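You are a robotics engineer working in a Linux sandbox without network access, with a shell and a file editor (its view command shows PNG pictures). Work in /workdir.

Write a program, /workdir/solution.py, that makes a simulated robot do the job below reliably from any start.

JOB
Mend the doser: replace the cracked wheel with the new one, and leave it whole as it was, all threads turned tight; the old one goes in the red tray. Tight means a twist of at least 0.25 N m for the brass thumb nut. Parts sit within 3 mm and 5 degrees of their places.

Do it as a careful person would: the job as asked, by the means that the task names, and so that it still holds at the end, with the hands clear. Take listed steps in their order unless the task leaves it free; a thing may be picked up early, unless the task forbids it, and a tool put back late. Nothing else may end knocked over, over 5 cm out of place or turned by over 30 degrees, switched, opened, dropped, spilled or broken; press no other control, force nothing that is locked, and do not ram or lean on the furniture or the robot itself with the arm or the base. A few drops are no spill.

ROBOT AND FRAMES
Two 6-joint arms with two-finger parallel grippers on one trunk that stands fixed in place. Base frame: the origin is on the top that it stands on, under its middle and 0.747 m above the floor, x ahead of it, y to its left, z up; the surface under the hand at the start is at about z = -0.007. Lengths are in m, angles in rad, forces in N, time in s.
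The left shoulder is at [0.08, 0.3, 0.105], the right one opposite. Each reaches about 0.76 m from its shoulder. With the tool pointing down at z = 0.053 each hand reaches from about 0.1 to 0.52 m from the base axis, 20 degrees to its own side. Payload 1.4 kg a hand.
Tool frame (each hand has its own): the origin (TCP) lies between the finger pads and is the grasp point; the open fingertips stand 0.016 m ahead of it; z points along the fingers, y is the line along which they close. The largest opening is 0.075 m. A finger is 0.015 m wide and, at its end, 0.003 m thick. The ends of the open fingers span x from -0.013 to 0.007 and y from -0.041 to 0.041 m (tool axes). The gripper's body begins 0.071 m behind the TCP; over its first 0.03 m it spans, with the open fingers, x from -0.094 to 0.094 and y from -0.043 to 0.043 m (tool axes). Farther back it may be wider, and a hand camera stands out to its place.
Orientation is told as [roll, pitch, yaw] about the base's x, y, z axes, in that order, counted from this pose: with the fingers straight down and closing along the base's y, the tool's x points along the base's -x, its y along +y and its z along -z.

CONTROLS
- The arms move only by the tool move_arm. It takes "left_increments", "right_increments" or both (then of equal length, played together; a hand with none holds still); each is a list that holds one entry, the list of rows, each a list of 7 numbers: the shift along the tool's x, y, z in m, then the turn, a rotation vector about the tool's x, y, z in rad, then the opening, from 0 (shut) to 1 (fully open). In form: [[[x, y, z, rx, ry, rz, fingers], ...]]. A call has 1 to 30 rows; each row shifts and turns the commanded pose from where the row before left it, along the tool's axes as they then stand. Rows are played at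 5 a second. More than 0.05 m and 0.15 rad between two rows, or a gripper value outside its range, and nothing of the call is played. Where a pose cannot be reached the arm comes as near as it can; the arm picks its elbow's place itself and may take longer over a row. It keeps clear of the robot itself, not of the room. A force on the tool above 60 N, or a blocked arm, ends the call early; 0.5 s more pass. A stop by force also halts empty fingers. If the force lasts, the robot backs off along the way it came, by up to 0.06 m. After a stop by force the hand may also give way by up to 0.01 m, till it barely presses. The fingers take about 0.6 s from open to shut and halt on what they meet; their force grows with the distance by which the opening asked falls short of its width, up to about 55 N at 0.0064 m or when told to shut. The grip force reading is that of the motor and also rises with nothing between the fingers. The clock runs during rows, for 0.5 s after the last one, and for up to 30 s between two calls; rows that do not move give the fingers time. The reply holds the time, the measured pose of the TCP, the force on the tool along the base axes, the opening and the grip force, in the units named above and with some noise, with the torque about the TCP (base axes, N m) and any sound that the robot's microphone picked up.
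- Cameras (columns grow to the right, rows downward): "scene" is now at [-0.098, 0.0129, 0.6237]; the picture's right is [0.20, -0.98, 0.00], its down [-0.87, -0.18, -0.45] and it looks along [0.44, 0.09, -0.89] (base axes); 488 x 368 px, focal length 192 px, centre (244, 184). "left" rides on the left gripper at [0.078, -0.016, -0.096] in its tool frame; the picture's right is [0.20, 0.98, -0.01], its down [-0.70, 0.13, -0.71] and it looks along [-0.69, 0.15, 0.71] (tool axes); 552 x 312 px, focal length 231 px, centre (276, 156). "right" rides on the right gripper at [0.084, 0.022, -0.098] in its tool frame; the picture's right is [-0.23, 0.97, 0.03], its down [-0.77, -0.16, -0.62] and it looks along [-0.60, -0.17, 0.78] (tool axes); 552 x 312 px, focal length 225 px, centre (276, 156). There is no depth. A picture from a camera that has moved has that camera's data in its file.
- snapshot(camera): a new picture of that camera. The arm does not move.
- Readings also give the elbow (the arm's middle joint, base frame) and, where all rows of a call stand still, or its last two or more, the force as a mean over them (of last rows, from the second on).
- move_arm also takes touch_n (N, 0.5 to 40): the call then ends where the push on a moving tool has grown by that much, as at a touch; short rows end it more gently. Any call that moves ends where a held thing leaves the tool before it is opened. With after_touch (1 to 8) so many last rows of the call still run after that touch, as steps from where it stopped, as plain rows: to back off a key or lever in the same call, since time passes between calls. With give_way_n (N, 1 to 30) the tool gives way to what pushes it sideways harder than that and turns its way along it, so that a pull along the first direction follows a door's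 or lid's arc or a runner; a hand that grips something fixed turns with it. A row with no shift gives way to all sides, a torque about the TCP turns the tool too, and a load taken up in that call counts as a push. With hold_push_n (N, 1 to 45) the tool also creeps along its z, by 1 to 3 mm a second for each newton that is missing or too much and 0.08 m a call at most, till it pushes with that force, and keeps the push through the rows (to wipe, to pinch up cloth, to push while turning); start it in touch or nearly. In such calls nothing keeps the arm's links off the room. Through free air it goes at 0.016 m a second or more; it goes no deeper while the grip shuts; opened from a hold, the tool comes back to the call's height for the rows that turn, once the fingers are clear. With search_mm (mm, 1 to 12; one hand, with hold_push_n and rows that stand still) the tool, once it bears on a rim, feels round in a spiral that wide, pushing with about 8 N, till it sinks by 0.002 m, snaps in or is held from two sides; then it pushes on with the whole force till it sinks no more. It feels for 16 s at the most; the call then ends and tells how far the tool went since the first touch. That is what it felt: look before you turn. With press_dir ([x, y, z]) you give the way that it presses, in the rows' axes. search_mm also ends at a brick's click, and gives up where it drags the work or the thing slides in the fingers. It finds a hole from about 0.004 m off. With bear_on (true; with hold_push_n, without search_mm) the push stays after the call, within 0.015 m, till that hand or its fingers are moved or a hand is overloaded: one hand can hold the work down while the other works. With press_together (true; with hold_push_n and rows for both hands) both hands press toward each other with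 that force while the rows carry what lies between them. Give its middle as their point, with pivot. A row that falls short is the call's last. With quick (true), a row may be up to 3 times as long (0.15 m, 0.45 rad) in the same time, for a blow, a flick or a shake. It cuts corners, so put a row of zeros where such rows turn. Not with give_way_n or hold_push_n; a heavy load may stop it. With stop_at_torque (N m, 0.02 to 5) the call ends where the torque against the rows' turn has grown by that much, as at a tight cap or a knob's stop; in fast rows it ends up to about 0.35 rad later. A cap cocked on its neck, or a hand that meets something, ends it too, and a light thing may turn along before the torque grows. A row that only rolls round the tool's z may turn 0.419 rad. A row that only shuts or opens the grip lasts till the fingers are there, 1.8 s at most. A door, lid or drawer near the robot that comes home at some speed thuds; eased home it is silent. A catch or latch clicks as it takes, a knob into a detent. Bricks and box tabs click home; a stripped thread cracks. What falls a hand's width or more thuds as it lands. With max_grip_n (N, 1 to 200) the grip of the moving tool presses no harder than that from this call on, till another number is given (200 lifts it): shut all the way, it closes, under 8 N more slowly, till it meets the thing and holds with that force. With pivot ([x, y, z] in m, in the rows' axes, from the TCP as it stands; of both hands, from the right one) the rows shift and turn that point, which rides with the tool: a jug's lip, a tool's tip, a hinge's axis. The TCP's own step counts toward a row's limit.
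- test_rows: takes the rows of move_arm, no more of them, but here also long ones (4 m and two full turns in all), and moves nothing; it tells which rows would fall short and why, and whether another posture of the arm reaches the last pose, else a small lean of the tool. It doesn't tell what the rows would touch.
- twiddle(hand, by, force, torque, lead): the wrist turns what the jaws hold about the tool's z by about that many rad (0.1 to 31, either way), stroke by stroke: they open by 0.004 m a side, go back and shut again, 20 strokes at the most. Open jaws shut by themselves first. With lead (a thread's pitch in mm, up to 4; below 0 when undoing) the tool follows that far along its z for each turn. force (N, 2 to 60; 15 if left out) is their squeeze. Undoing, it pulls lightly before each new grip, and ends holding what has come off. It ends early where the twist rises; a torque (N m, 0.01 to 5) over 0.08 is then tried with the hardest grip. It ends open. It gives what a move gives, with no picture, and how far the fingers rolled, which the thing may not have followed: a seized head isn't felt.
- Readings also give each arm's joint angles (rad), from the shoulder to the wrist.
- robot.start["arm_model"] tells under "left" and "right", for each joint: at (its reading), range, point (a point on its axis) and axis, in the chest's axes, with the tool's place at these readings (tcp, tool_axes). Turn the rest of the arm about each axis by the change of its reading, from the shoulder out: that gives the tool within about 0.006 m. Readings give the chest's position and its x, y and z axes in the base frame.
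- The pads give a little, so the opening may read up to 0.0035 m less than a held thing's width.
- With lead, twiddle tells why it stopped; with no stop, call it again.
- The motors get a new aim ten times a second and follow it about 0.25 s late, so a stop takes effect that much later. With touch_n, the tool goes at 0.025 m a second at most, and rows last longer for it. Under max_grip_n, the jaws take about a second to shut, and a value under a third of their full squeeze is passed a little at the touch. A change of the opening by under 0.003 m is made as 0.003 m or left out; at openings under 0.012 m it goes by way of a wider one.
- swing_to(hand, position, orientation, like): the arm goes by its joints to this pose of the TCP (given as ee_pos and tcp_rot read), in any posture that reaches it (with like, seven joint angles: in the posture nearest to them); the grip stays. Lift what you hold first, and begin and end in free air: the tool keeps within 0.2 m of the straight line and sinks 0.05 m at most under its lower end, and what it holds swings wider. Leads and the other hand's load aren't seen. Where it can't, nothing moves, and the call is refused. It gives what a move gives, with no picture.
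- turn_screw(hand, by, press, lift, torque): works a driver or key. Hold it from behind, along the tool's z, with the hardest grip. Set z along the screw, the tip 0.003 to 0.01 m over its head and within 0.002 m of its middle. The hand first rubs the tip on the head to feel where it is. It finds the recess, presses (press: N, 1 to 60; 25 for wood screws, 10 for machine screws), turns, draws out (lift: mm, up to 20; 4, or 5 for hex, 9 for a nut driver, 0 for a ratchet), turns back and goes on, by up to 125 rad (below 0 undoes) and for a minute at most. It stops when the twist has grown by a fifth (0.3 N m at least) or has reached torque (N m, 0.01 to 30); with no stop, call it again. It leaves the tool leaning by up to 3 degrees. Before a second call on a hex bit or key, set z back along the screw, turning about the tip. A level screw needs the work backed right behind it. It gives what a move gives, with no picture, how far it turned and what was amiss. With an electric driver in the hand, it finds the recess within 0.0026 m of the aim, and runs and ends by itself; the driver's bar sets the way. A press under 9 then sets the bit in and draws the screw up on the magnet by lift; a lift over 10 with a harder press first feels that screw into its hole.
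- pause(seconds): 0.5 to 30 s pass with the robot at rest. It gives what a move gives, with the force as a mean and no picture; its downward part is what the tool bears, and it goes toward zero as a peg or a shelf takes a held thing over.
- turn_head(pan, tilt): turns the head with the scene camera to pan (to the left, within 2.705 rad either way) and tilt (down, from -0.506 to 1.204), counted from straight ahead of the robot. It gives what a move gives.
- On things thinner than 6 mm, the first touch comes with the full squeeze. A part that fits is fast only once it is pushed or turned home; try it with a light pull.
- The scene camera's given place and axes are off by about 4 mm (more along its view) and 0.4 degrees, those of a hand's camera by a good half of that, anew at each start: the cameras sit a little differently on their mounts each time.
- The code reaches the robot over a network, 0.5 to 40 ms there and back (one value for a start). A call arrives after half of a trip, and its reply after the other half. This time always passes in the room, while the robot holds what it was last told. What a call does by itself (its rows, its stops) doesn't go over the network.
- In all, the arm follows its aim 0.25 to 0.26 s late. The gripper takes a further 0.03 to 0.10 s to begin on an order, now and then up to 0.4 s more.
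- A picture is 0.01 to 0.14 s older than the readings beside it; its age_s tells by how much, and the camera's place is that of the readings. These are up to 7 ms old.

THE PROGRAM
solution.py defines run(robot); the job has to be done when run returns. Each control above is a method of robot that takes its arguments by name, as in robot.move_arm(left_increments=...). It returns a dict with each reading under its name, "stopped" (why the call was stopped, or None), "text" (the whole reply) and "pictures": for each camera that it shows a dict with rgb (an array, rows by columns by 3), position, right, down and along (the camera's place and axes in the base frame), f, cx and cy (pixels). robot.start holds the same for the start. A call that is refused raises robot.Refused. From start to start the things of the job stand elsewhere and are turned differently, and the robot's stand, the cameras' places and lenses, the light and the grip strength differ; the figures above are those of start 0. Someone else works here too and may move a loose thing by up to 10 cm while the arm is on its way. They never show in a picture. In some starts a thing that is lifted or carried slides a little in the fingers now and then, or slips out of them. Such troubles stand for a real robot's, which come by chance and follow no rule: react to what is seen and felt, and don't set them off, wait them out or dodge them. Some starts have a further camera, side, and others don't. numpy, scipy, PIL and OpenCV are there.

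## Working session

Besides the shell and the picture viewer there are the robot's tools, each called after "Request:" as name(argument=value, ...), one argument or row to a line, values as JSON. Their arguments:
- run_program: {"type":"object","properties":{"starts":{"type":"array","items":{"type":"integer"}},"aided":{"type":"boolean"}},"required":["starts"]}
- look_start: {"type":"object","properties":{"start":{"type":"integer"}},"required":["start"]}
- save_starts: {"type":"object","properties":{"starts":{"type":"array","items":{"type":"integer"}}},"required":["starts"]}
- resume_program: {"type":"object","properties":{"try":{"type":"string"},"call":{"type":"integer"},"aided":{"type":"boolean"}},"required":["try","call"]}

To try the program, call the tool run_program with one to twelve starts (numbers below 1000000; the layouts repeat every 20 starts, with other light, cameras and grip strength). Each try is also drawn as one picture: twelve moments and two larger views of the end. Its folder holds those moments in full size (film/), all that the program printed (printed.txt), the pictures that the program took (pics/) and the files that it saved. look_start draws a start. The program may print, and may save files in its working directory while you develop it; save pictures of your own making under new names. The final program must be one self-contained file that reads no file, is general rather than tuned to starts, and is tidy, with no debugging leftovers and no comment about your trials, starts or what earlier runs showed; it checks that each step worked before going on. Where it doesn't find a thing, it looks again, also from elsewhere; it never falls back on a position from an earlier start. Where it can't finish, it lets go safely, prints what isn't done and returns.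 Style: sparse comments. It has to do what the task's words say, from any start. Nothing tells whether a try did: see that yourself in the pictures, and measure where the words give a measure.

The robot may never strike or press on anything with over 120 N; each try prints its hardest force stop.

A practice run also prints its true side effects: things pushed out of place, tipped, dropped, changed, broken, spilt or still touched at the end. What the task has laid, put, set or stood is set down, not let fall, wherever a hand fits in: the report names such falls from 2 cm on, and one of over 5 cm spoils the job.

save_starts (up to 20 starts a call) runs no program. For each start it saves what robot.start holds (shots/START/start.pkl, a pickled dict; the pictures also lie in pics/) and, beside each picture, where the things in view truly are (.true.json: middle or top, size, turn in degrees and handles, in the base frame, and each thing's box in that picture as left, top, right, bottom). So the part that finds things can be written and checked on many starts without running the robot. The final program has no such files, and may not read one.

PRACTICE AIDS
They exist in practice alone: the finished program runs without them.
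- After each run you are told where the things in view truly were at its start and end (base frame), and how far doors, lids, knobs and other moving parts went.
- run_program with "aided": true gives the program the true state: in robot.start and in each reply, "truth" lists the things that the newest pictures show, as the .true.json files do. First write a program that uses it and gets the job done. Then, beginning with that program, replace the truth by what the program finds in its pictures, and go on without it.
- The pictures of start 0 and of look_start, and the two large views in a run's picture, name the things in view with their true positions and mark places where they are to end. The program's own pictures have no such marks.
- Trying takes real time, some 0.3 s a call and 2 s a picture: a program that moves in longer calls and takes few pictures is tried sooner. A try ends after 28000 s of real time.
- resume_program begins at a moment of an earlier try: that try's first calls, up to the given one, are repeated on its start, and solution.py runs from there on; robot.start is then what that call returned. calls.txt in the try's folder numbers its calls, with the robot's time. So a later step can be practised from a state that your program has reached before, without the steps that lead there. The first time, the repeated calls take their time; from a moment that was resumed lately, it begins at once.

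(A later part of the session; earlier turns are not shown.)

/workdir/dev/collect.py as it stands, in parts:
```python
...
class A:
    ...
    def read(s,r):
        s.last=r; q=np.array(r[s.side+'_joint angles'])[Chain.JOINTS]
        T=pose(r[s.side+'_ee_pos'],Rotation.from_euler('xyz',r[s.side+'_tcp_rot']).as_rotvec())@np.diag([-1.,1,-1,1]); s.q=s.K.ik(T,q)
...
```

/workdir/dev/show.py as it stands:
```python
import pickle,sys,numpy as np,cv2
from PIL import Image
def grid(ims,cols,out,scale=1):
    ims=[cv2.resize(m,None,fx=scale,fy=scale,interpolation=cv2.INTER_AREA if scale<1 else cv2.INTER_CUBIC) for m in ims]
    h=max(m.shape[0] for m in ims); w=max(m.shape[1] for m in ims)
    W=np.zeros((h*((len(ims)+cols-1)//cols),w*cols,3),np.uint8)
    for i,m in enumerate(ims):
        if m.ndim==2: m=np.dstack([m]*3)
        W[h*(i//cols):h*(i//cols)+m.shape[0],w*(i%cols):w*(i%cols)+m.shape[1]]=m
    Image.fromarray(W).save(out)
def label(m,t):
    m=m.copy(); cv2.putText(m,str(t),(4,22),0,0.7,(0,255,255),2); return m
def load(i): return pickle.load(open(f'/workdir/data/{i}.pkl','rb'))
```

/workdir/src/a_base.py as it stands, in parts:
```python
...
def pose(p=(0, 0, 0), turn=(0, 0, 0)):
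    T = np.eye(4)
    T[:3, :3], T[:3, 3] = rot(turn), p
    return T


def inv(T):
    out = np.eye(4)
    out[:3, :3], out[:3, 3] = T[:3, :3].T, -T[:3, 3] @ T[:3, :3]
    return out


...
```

View /workdir/pics/a.png

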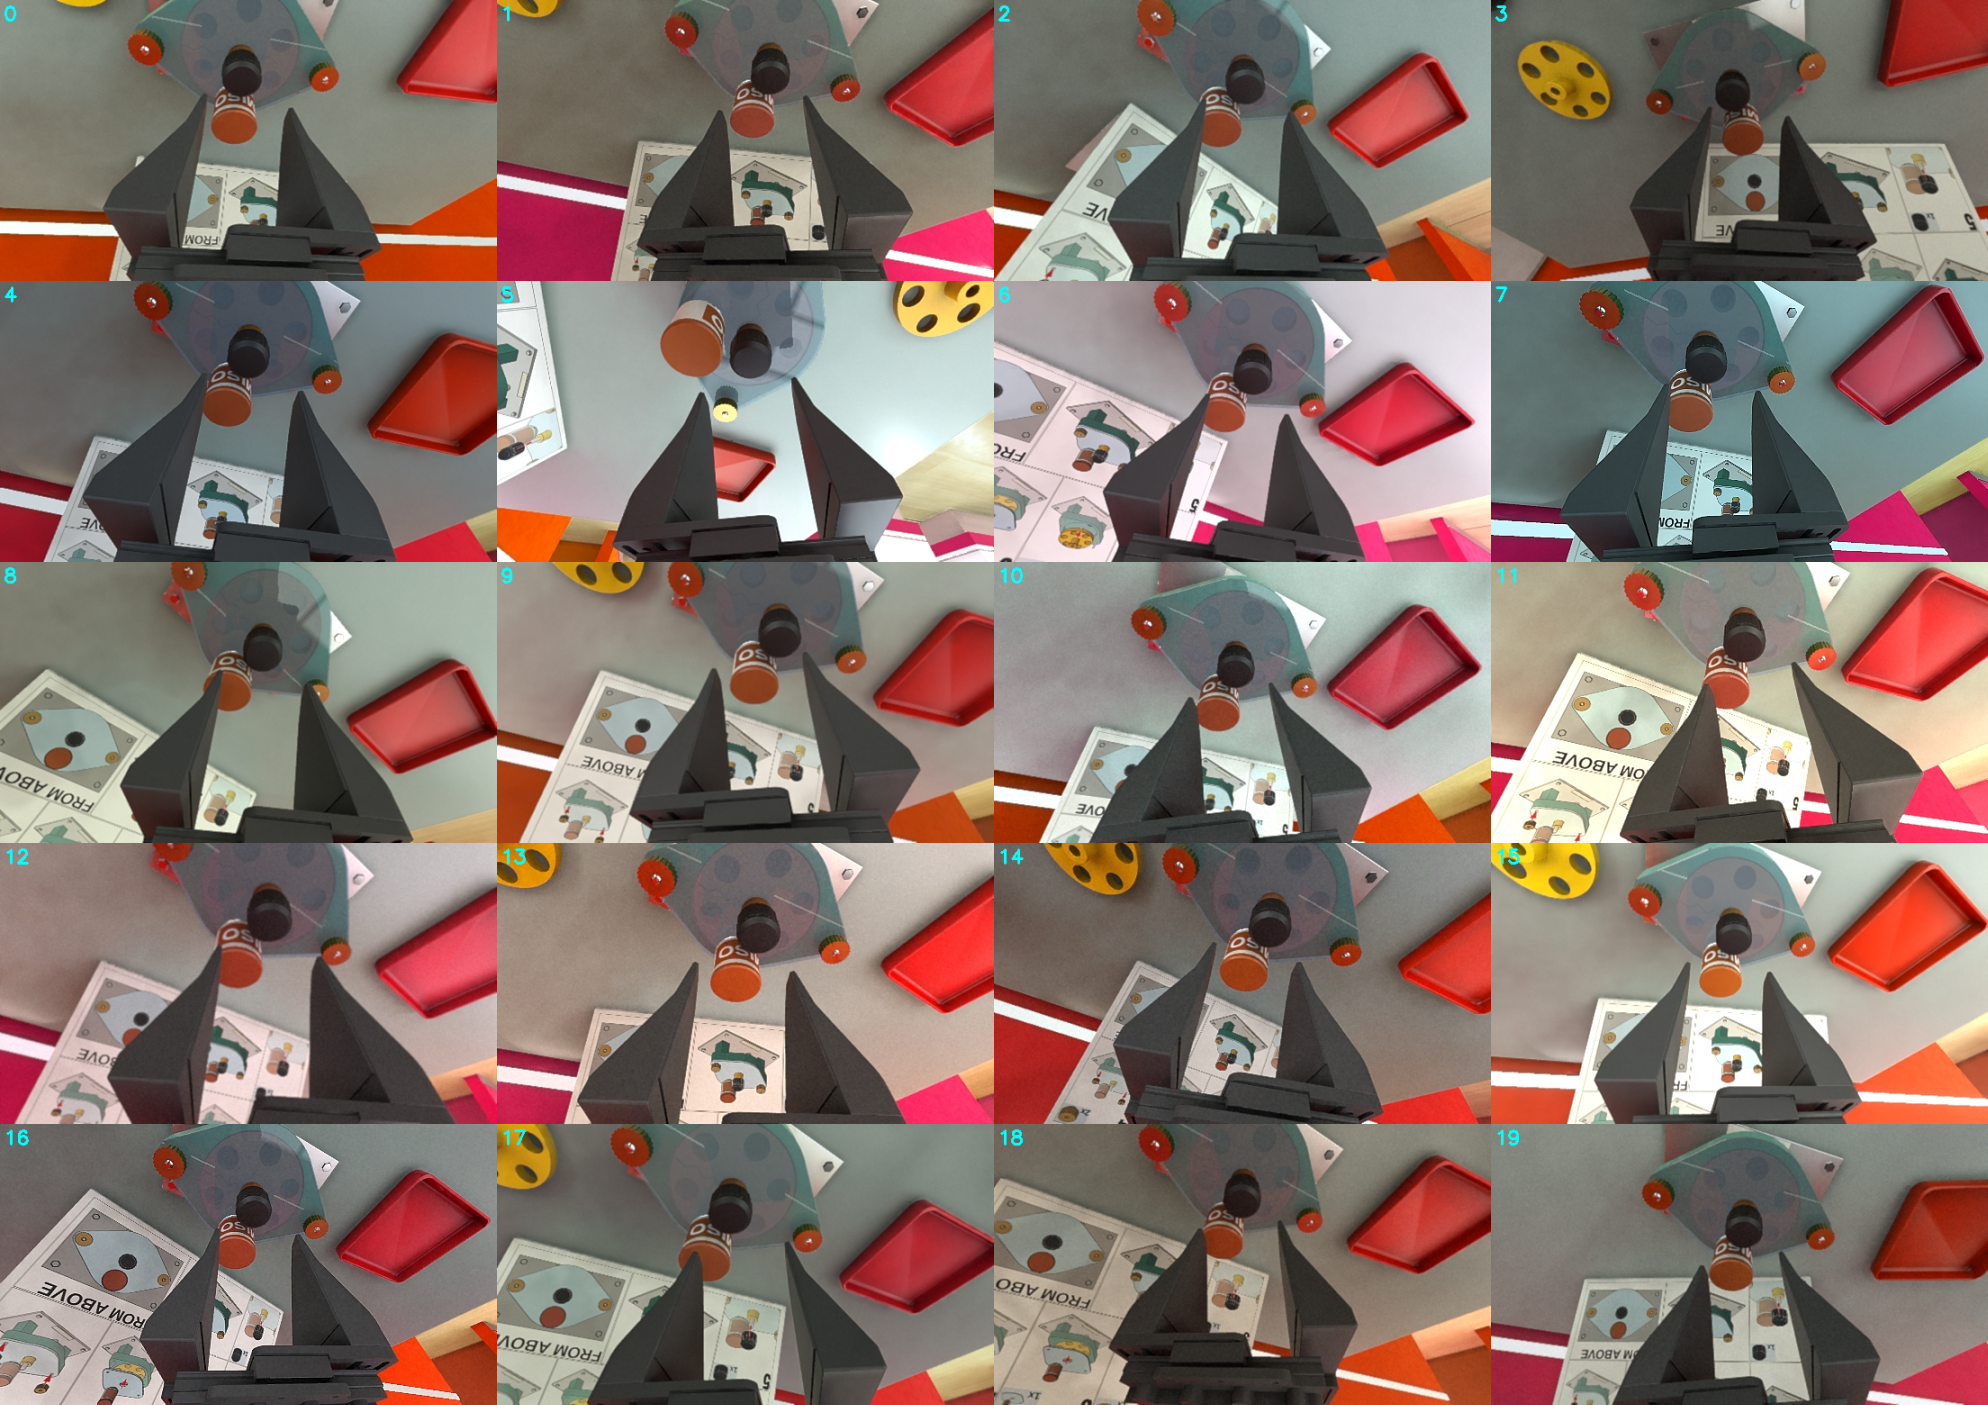

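View /workdir/pics/b.png

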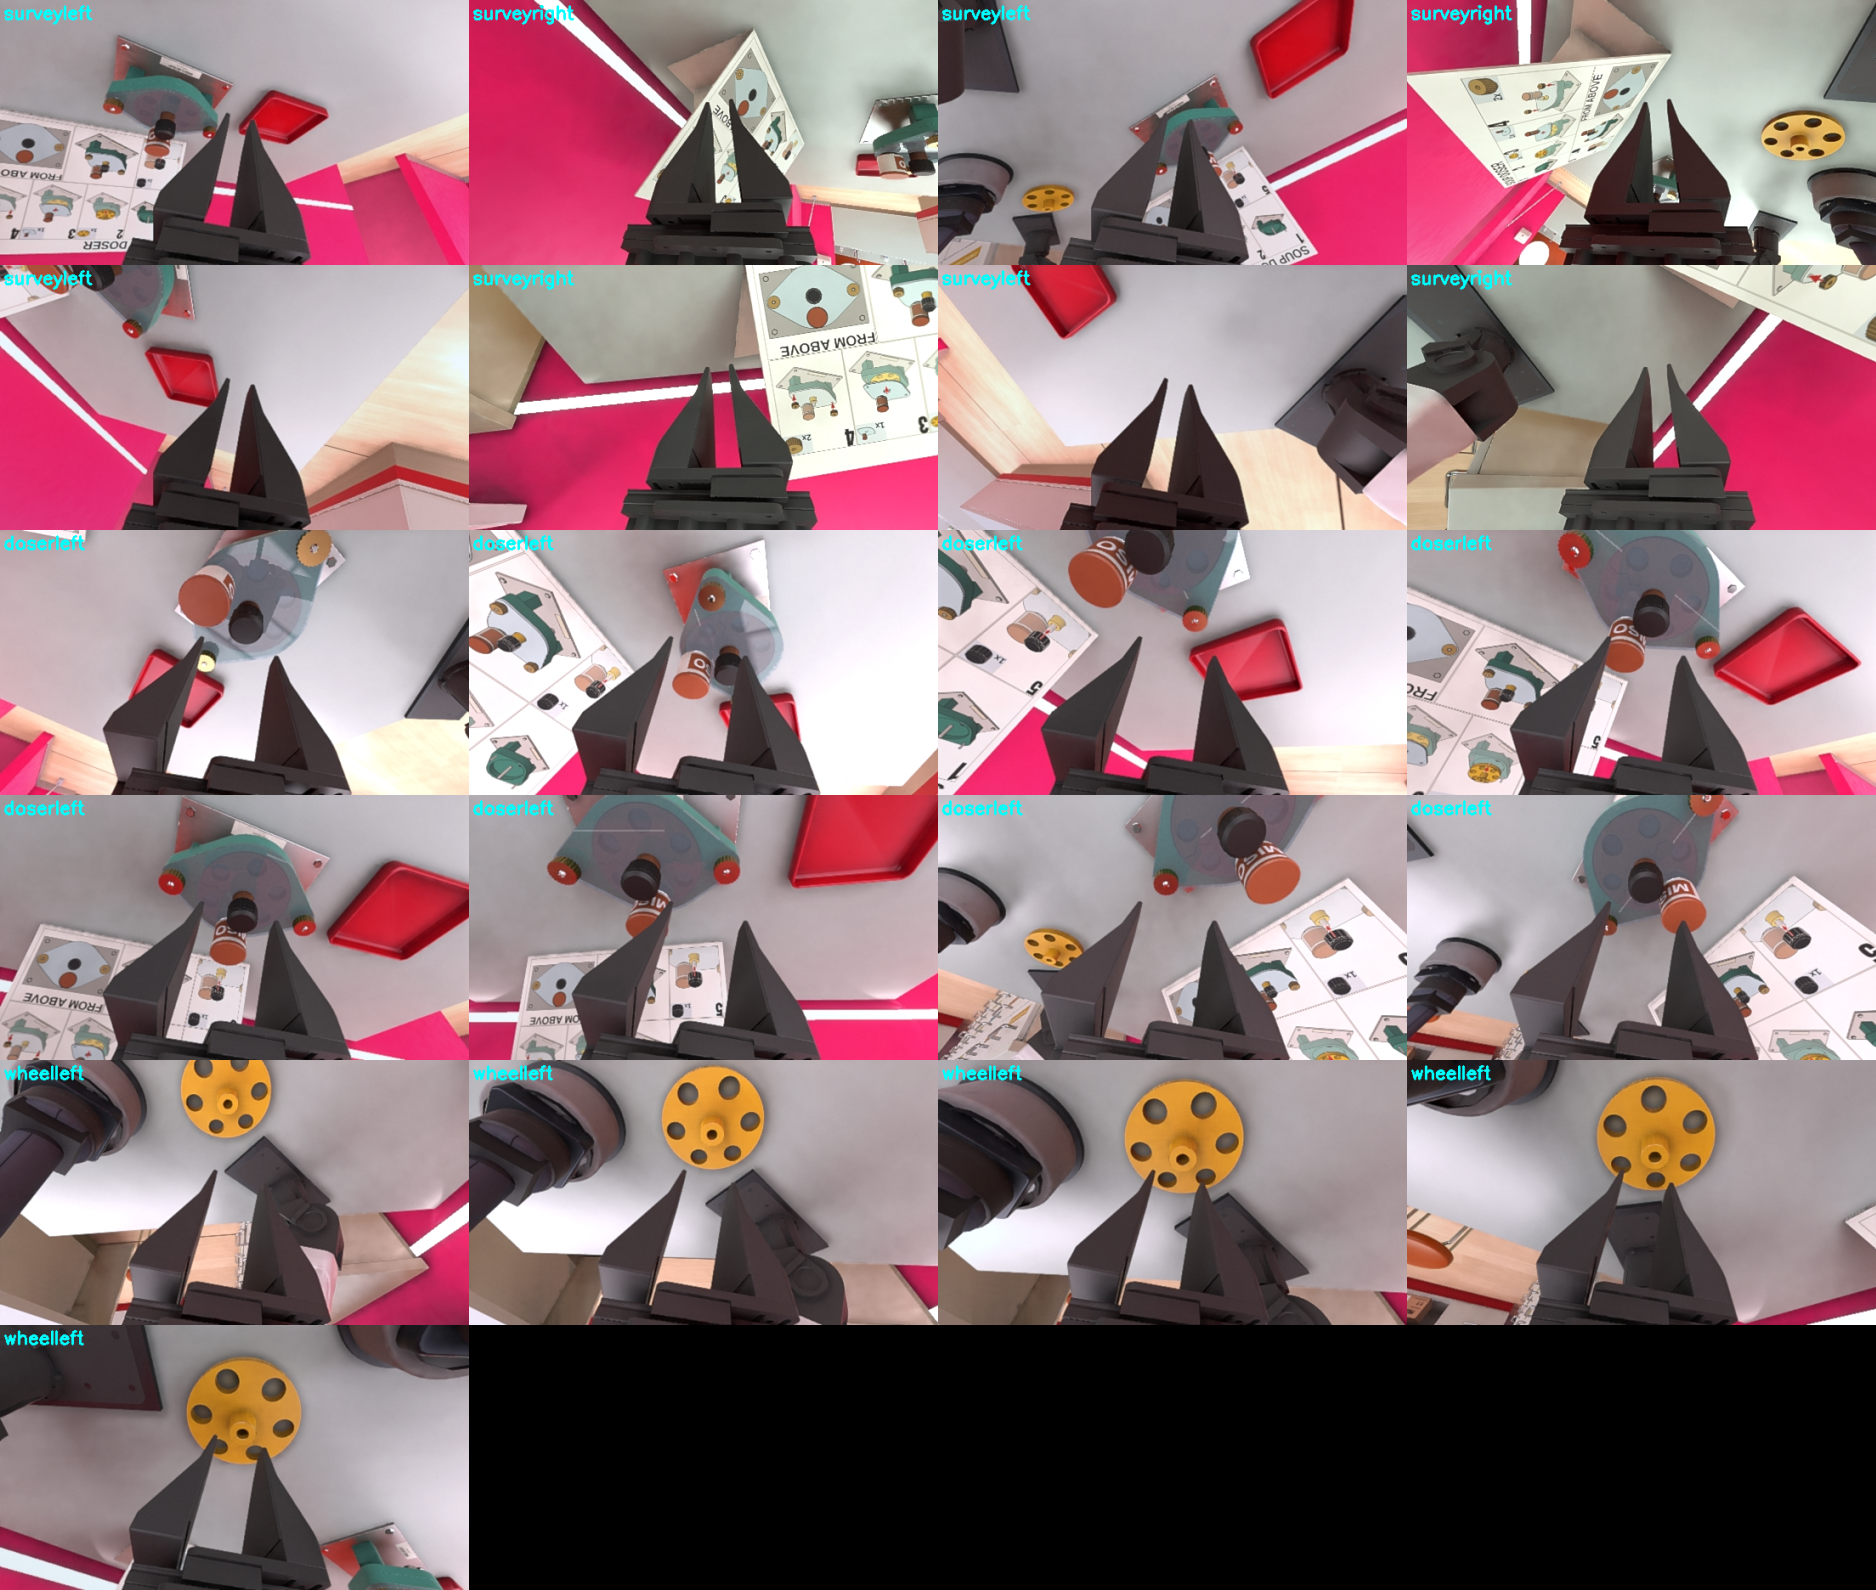

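```bash
cd /workdir/dev && python3 -c "
from show import *
ims=[]
for i,k in [(7,3),(7,4),(7,1),(13,0),(13,7),(15,4)]:
    m=[e for e in load(i)['log'] if e['tag']=='doser'][k]['pic']['rgb']; ims.append(m[:190,130:420])
grid(ims,2,'../pics/a.png',3)
for i in range(20):
    t=load(i)['things']; print(i,*[(t[k]['size'],t[k]['foot_top_z']) for k in ('doser cover','new wheel','black doser knob')], t['red tray']['size'])
L=pickle.load(open('../runs/009_start11/snaps.pkl','rb'))[0]
print(len(L)); grid([label(e['pic']['rgb'],i) for i,e in enumerate(L)],6,'../pics/b.png',0.6)
"
```

```text
0 ([0.18, 0.121, 0.054], [0.061, 0.115]) ([0.102, 0.103, 0.033], [-0.007, 0.026]) ([0.031, 0.031, 0.024], [0.082, 0.106]) [0.16, 0.15, 0.025]
1 ([0.174, 0.118, 0.052], [0.06, 0.112]) ([0.099, 0.1, 0.032], [-0.006, 0.026]) ([0.03, 0.03, 0.023], [0.081, 0.104]) [0.16, 0.15, 0.025]
2 ([0.18, 0.121, 0.054], [0.064, 0.118]) ([0.102, 0.104, 0.033], [-0.004, 0.029]) ([0.031, 0.031, 0.024], [0.085, 0.109]) [0.16, 0.15, 0.025]
3 ([0.183, 0.124, 0.055], [0.06, 0.115]) ([0.104, 0.105, 0.033], [-0.009, 0.024]) ([0.031, 0.031, 0.024], [0.082, 0.106]) [0.16, 0.15, 0.025]
4 ([0.174, 0.118, 0.052], [0.066, 0.118]) ([0.099, 0.1, 0.032], [0.0, 0.031]) ([0.03, 0.03, 0.023], [0.086, 0.109]) [0.16, 0.15, 0.025]
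5 ([0.178, 0.12, 0.053], [0.065, 0.118]) ([0.101, 0.102, 0.032], [-0.002, 0.03]) ([0.03, 0.03, 0.024], [0.086, 0.109]) [0.16, 0.15, 0.025]
6 ([0.184, 0.124, 0.055], [0.063, 0.118]) ([0.104, 0.106, 0.033], [-0.006, 0.027]) ([0.031, 0.031, 0.024], [0.085, 0.109]) [0.16, 0.15, 0.025]
7 ([0.182, 0.123, 0.054], [0.063, 0.117]) ([0.103, 0.105, 0.033], [-0.006, 0.027]) ([0.031, 0.031, 0.024], [0.084, 0.108]) [0.16, 0.15, 0.025]
8 ([0.174, 0.118, 0.052], [0.059, 0.111]) ([0.099, 0.1, 0.032], [-0.007, 0.025]) ([0.03, 0.03, 0.023], [0.08, 0.103]) [0.16, 0.15, 0.025]
9 ([0.183, 0.123, 0.054], [0.062, 0.117]) ([0.104, 0.105, 0.033], [-0.007, 0.026]) ([0.031, 0.031, 0.024], [0.084, 0.108]) [0.16, 0.15, 0.025]
10 ([0.188, 0.127, 0.056], [0.063, 0.119]) ([0.106, 0.108, 0.034], [-0.008, 0.026]) ([0.032, 0.032, 0.025], [0.085, 0.11]) [0.16, 0.15, 0.025]
11 ([0.187, 0.127, 0.056], [0.064, 0.12]) ([0.106, 0.108, 0.034], [-0.007, 0.027]) ([0.032, 0.032, 0.025], [0.086, 0.111]) [0.16, 0.15, 0.025]
12 ([0.179, 0.121, 0.053], [0.063, 0.116]) ([0.102, 0.103, 0.032], [-0.005, 0.027]) ([0.031, 0.031, 0.024], [0.084, 0.108]) [0.16, 0.15, 0.025]
13 ([0.178, 0.12, 0.053], [0.062, 0.116]) ([0.101, 0.103, 0.032], [-0.005, 0.027]) ([0.03, 0.03, 0.024], [0.083, 0.107]) [0.16, 0.15, 0.025]
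14 ([0.186, 0.126, 0.056], [0.069, 0.125]) ([0.106, 0.107, 0.034], [-0.001, 0.033]) ([0.032, 0.032, 0.025], [0.091, 0.116]) [0.16, 0.15, 0.025]
15 ([0.175, 0.118, 0.052], [0.063, 0.115]) ([0.099, 0.1, 0.032], [-0.003, 0.028]) ([0.03, 0.03, 0.023], [0.083, 0.107]) [0.16, 0.15, 0.025]
16 ([0.178, 0.12, 0.053], [0.064, 0.117]) ([0.101, 0.102, 0.032], [-0.003, 0.029]) ([0.03, 0.03, 0.024], [0.085, 0.108]) [0.16, 0.15, 0.025]
17 ([0.183, 0.124, 0.055], [0.062, 0.116]) ([0.104, 0.105, 0.033], [-0.007, 0.026]) ([0.031, 0.031, 0.024], [0.083, 0.108]) [0.16, 0.15, 0.025]
18 ([0.183, 0.124, 0.055], [0.059, 0.114]) ([0.104, 0.106, 0.033], [-0.01, 0.023]) ([0.031, 0.031, 0.024], [0.081, 0.105]) [0.16, 0.15, 0.025]
19 ([0.185, 0.125, 0.055], [0.06, 0.115]) ([0.105, 0.106, 0.033], [-0.01, 0.024]) ([0.031, 0.031, 0.025], [0.082, 0.106]) [0.16, 0.15, 0.025]
34
```

View /workdir/pics/a.png

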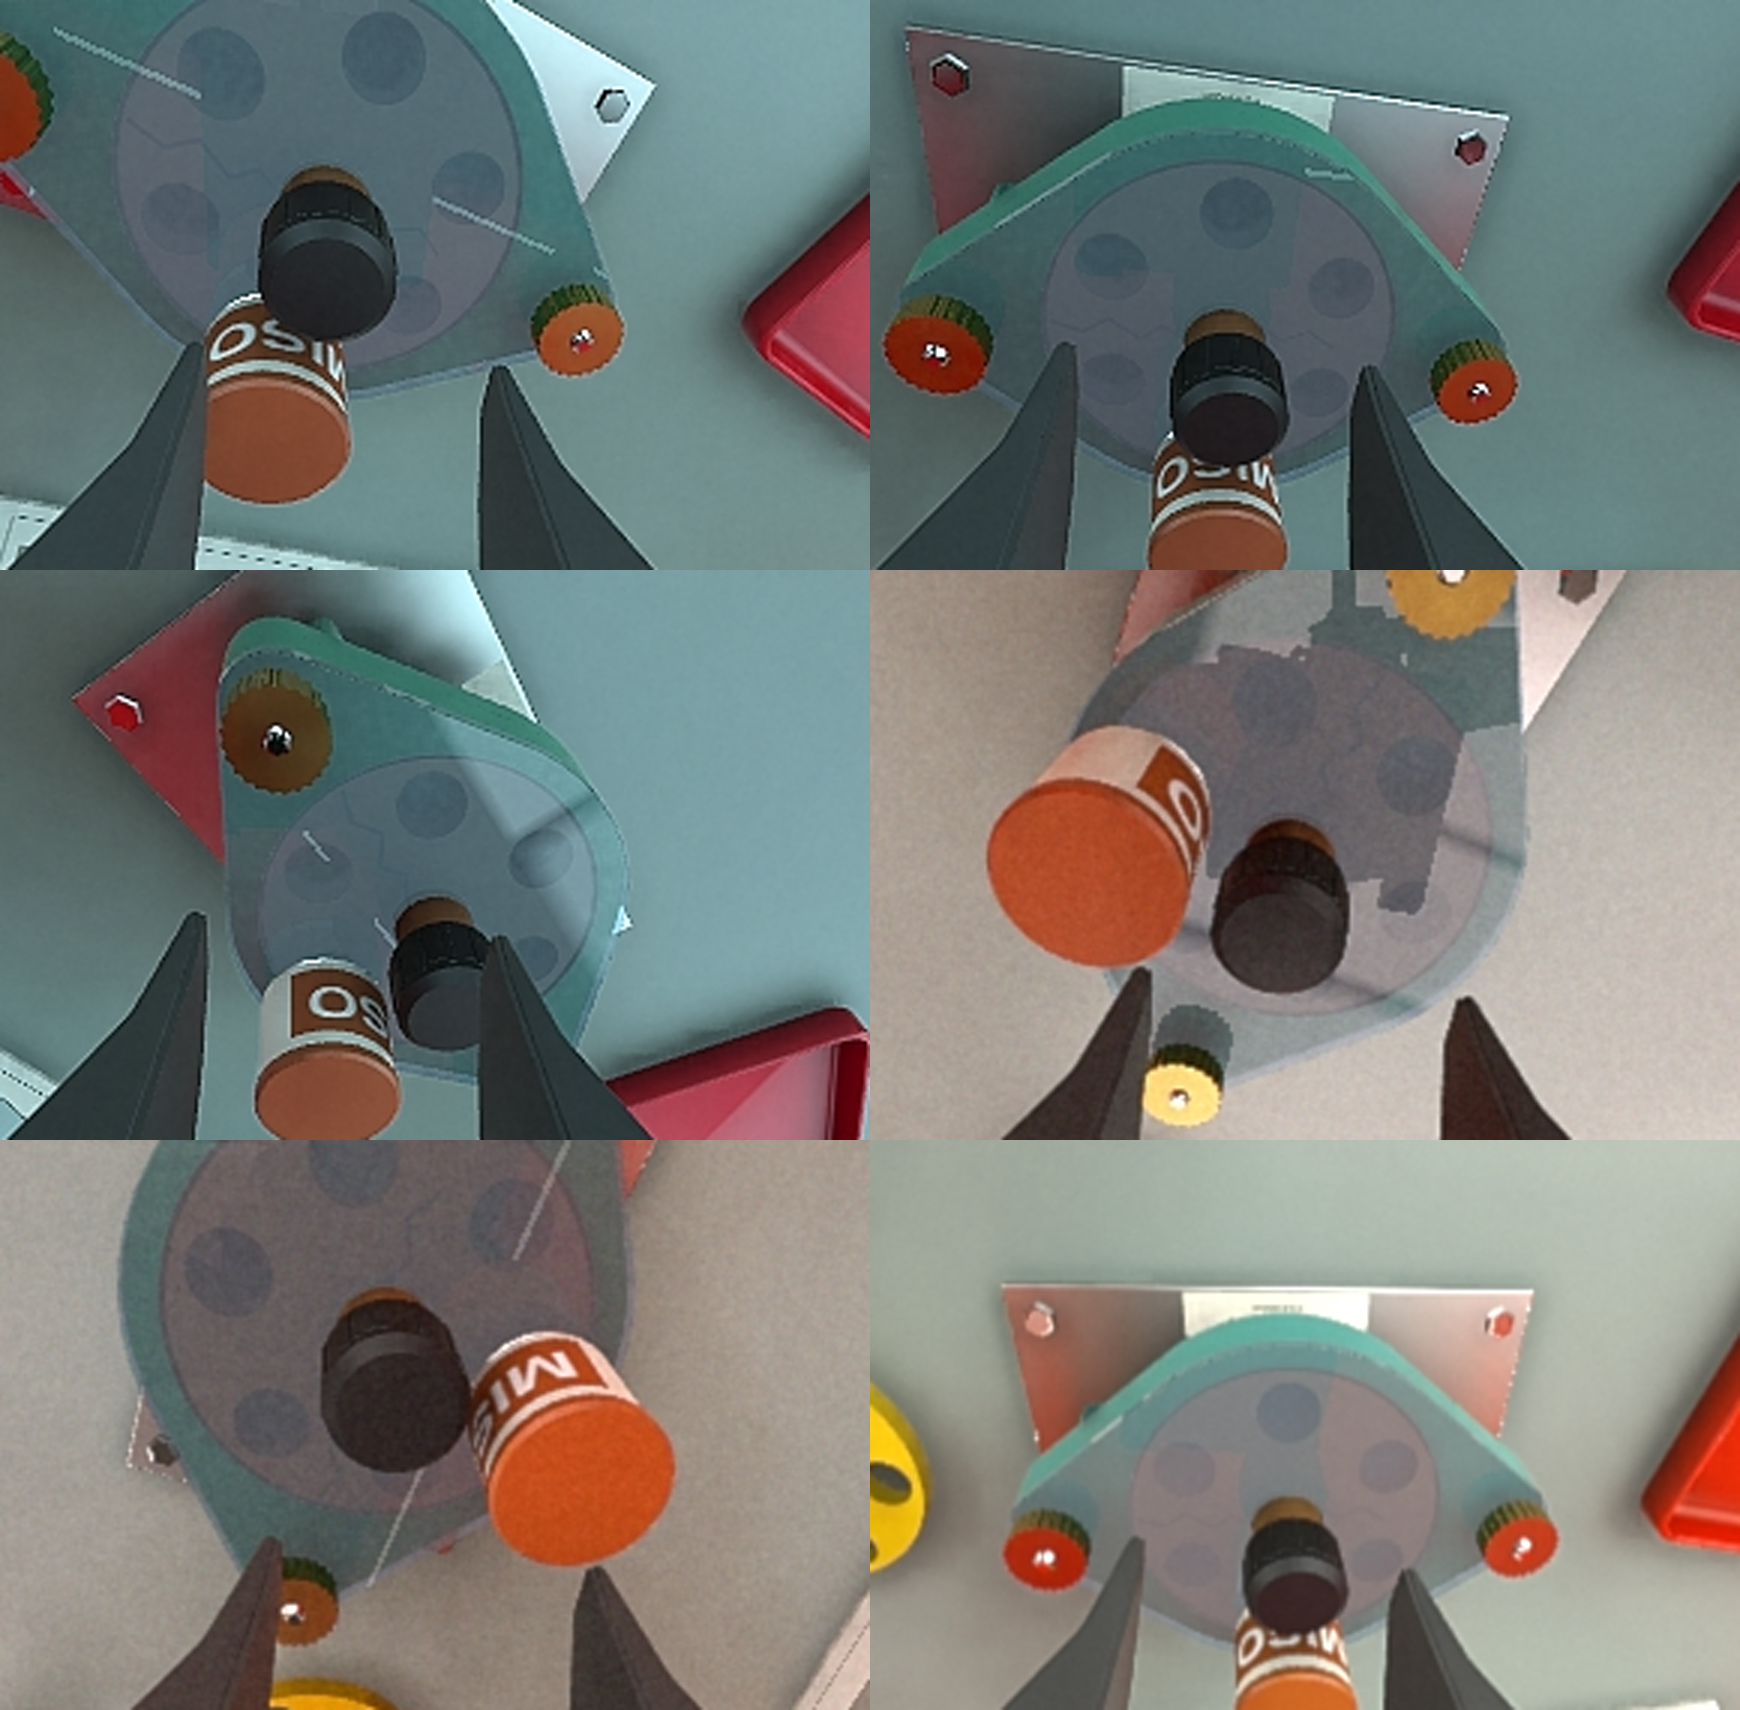

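View /workdir/pics/b.png

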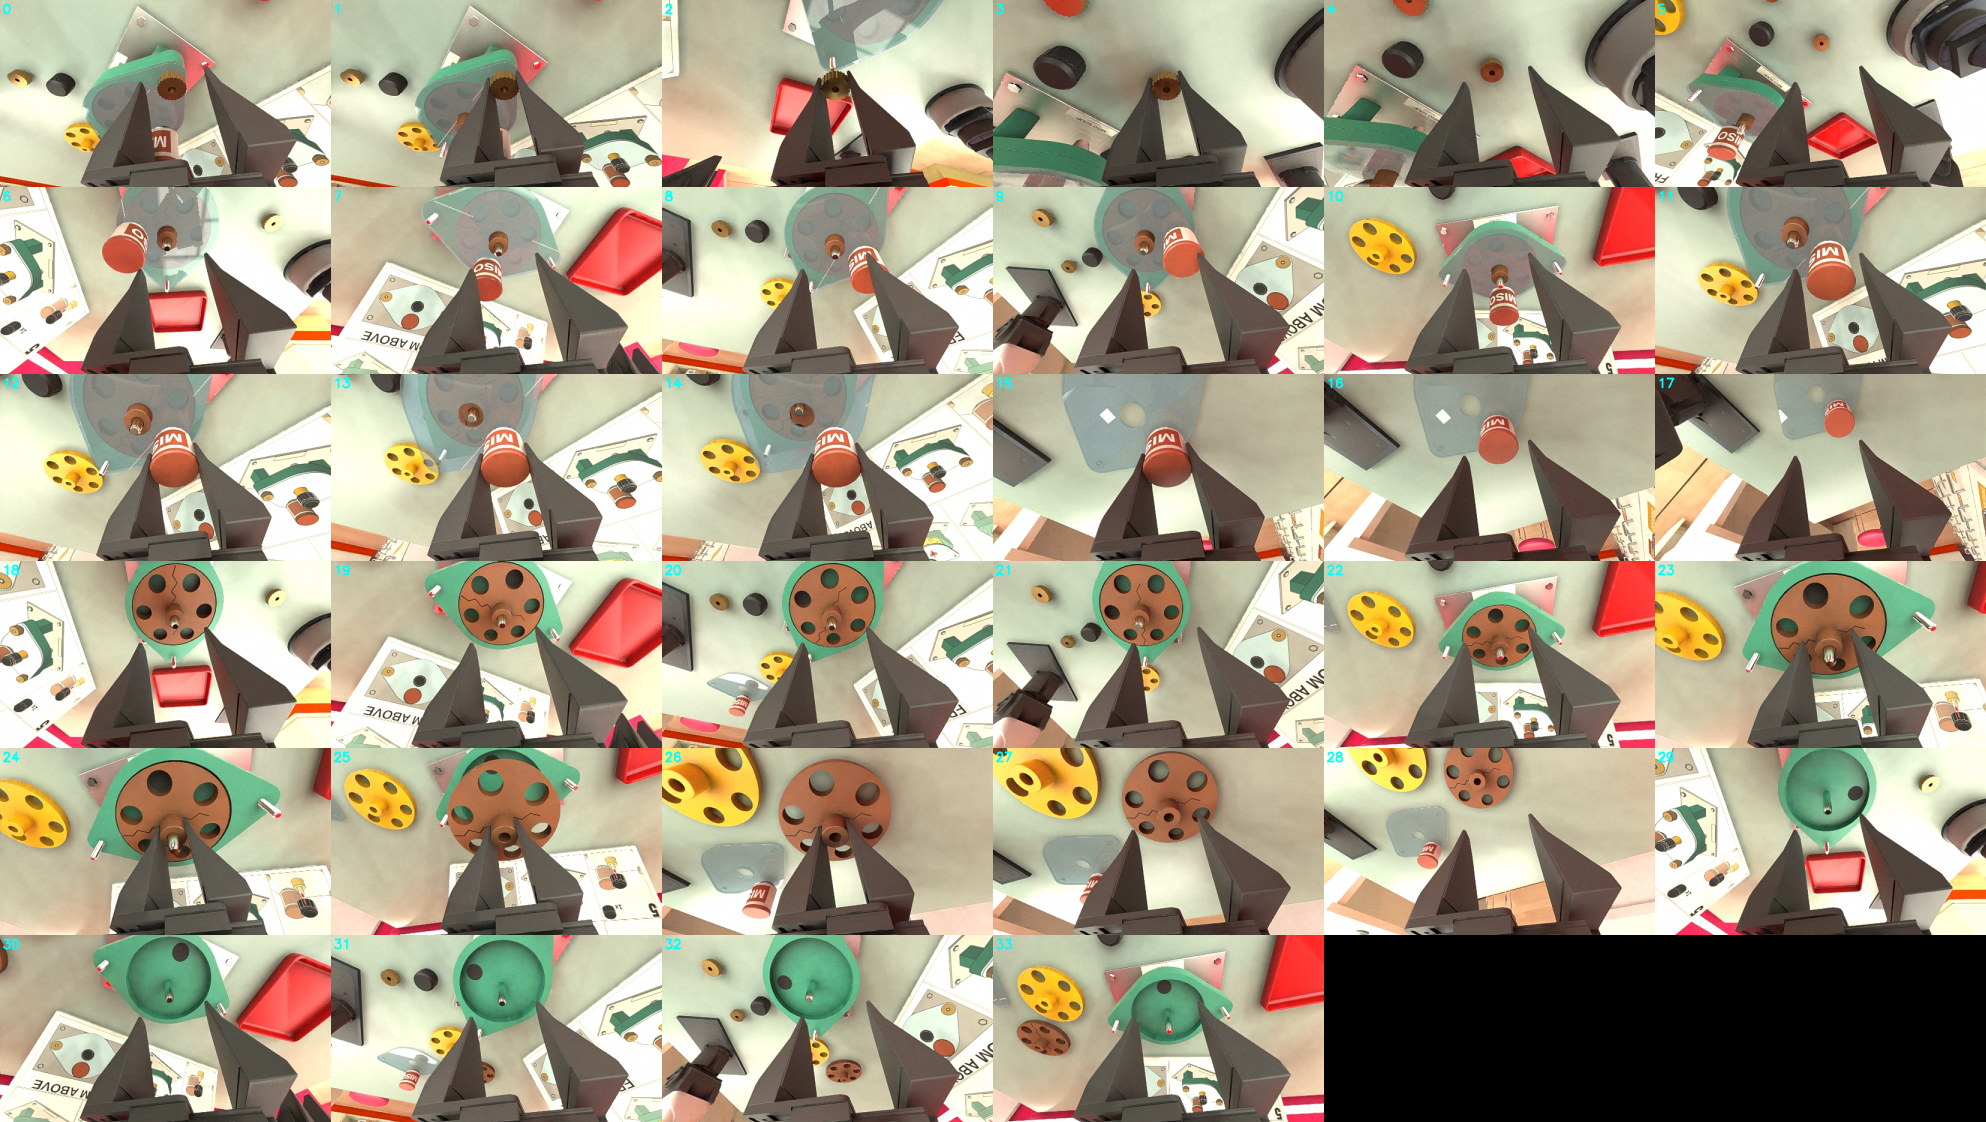

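```bash
cd /workdir/dev && cat > common.py <<'E'
import sys,pickle,time
sys.path.insert(0,'/workdir/dev')
from show import *
import glob
for f in sorted(glob.glob('/workdir/src/*.py')): exec(compile(open(f).read(),f,'exec'))
np.set_printoptions(precision=2,suppress=True,linewidth=200)
def toolT(r,side): return pose(r[side+'_ee_pos'],Rotation.from_euler('xyz',r[side+'_tcp_rot']).as_rotvec())@np.diag([-1.,1,-1,1])
def camT(p): return pose(p['position'],Rotation.from_matrix(np.array([p['right'],p['down'],p['along']]).T).as_rotvec())
E
python3 -c "
from common import *
ims=[]
for i in range(20):
    d=load(i)
    for s in('left','right'):
        M=inv(toolT(d['start'],s))@camT(d['start']['pictures'][s]); print(i,s,M[:3,3]*1000,M[:3,2],[e['last'][s+'_gripper_width'] for e in d['log'] if e['side']==s][::3])
for i,k in [(15,3),(11,3),(6,1)]:
    e=[e for e in load(i)['log'] if e['tag']=='doser'][k]; m=e['pic']['rgb']; m=(255*(m/255)**0.55).astype(np.uint8); ims.append(m[100:,100:490])
grid(ims,1,'../pics/a.png',3)
"
```

```text
0 left [ 78.02 -16.58 -95.62] [-0.69  0.15  0.71] [0.0144, 0.0144, 0.0526, 0.0526, 0.0336, 0.0336]
0 right [ 86.06  20.19 -97.4 ] [-0.6  -0.16  0.79] [0.0146, 0.0146]
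1 left [ 78.   -21.23 -96.74] [-0.67  0.14  0.73] [0.0154, 0.0154]
1 right [ 79.6   14.78 -97.57] [-0.67 -0.21  0.71] [0.0154, 0.0154, 0.0525, 0.0525, 0.0333, 0.0333]
2 left [ 81.67 -20.6  -94.94] [-0.69  0.15  0.71] [0.015, 0.015, 0.053, 0.053, 0.034]
2 right [ 77.56  18.71 -95.08] [-0.57 -0.17  0.8 ] [0.015, 0.015]
3 left [ 82.43 -19.72 -98.55] [-0.67  0.1   0.74] [0.0154, 0.0154, 0.0525, 0.0525, 0.0336, 0.0336]
3 right [ 79.91  12.18 -95.4 ] [-0.6  -0.15  0.79] [0.0148, 0.0148]
4 left [ 82.63 -14.35 -94.86] [-0.69  0.09  0.72] [0.0156, 0.0156, 0.0525, 0.0525, 0.0336, 0.0336]
4 right [ 81.6   18.5  -94.32] [-0.64 -0.12  0.76] [0.0156, 0.0156]
5 left [ 80.66 -11.71 -95.98] [-0.65  0.07  0.76] [0.0154, 0.0154]
5 right [ 88.52  13.84 -99.09] [-0.68 -0.12  0.72] [0.0154, 0.0154, 0.0522, 0.0522, 0.0333, 0.0333]
6 left [ 81.   -21.12 -96.09] [-0.62  0.13  0.78] [0.0153, 0.0153, 0.0525, 0.0525, 0.0333, 0.0333]
6 right [ 86.11  13.77 -99.74] [-0.67 -0.2   0.72] [0.0146, 0.0146]
7 left [ 83.34 -11.97 -95.93] [-0.68  0.19  0.71] [0.0145, 0.0145, 0.0525, 0.0525, 0.0335, 0.0335]
7 right [ 79.51  16.35 -94.05] [-0.67 -0.14  0.73] [0.0145, 0.0145]
8 left [ 82.7  -20.99 -99.15] [-0.66  0.08  0.75] [0.0146, 0.0146, 0.0527, 0.0527, 0.0337, 0.0337]
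8 right [ 78.54  19.88 -96.49] [-0.68 -0.13  0.73] [0.0146, 0.0146]
9 left [ 75.98 -16.26 -94.91] [-0.61  0.12  0.78] [0.0144, 0.0144]
9 right [ 84.38   9.61 -97.18] [-0.68 -0.17  0.72] [0.0144, 0.0144, 0.0526, 0.0526, 0.0335, 0.0335]
10 left [ 86.15 -14.66 -99.17] [-0.64  0.06  0.76] [0.0146, 0.0146]
10 right [ 78.38  19.08 -97.91] [-0.59 -0.09  0.8 ] [0.0146, 0.0146, 0.0528, 0.0528, 0.0336]
11 left [ 87.55 -11.83 -99.63] [-0.6   0.09  0.79] [0.0146, 0.0146]
11 right [ 77.95  17.67 -97.05] [-0.62 -0.19  0.76] [0.015, 0.015, 0.053, 0.053, 0.034, 0.034]
12 left [ 74.63 -19.36 -95.74] [-0.64  0.07  0.77] [0.0154, 0.0154, 0.0524, 0.0524, 0.0336, 0.0336]
12 right [ 79.34  11.21 -96.64] [-0.63 -0.19  0.76] [0.0146, 0.0146]
13 left [ 82.03 -11.45 -99.33] [-0.61  0.1   0.78] [0.0147, 0.0147, 0.0525, 0.0525, 0.0336, 0.0336]
13 right [ 81.63  13.51 -97.96] [-0.59 -0.07  0.81] [0.0147, 0.0147]
14 left [  81.74  -20.41 -100.77] [-0.67  0.1   0.73] [0.0146, 0.0146, 0.0526, 0.0526, 0.0336, 0.0336]
14 right [ 78.99  18.45 -99.74] [-0.63 -0.08  0.77] [0.0152, 0.0152]
15 left [ 83.17 -19.58 -97.58] [-0.62  0.19  0.76] [0.0146, 0.0146, 0.0526, 0.0526, 0.0336, 0.0336]
15 right [ 85.94  15.85 -97.28] [-0.65 -0.14  0.75] [0.0154, 0.0154]
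16 left [ 81.58 -22.31 -95.25] [-0.68  0.11  0.72] [0.0148, 0.0148, 0.0528, 0.0528, 0.0339, 0.0339]
16 right [ 79.53  11.64 -99.17] [-0.59 -0.17  0.79] [0.0148, 0.0148]
17 left [ 77.37 -15.51 -95.54] [-0.59  0.07  0.8 ] [0.0144, 0.0144]
17 right [ 82.53  17.67 -96.23] [-0.62 -0.11  0.78] [0.0144, 0.0144, 0.0525, 0.0525, 0.0336, 0.0336]
18 left [  87.72  -11.7  -100.14] [-0.62  0.14  0.77] [0.0147, 0.0147]
18 right [ 82.37  18.74 -99.5 ] [-0.69 -0.15  0.71] [0.0147, 0.0147, 0.0526, 0.0526, 0.0338, 0.0338]
19 left [ 80.34 -13.77 -94.63] [-0.69  0.12  0.71] [0.0146, 0.0146]
19 right [ 83.3   18.49 -98.38] [-0.57 -0.14  0.81] [0.0146, 0.0146, 0.0525, 0.0525, 0.0335, 0.0335]
```

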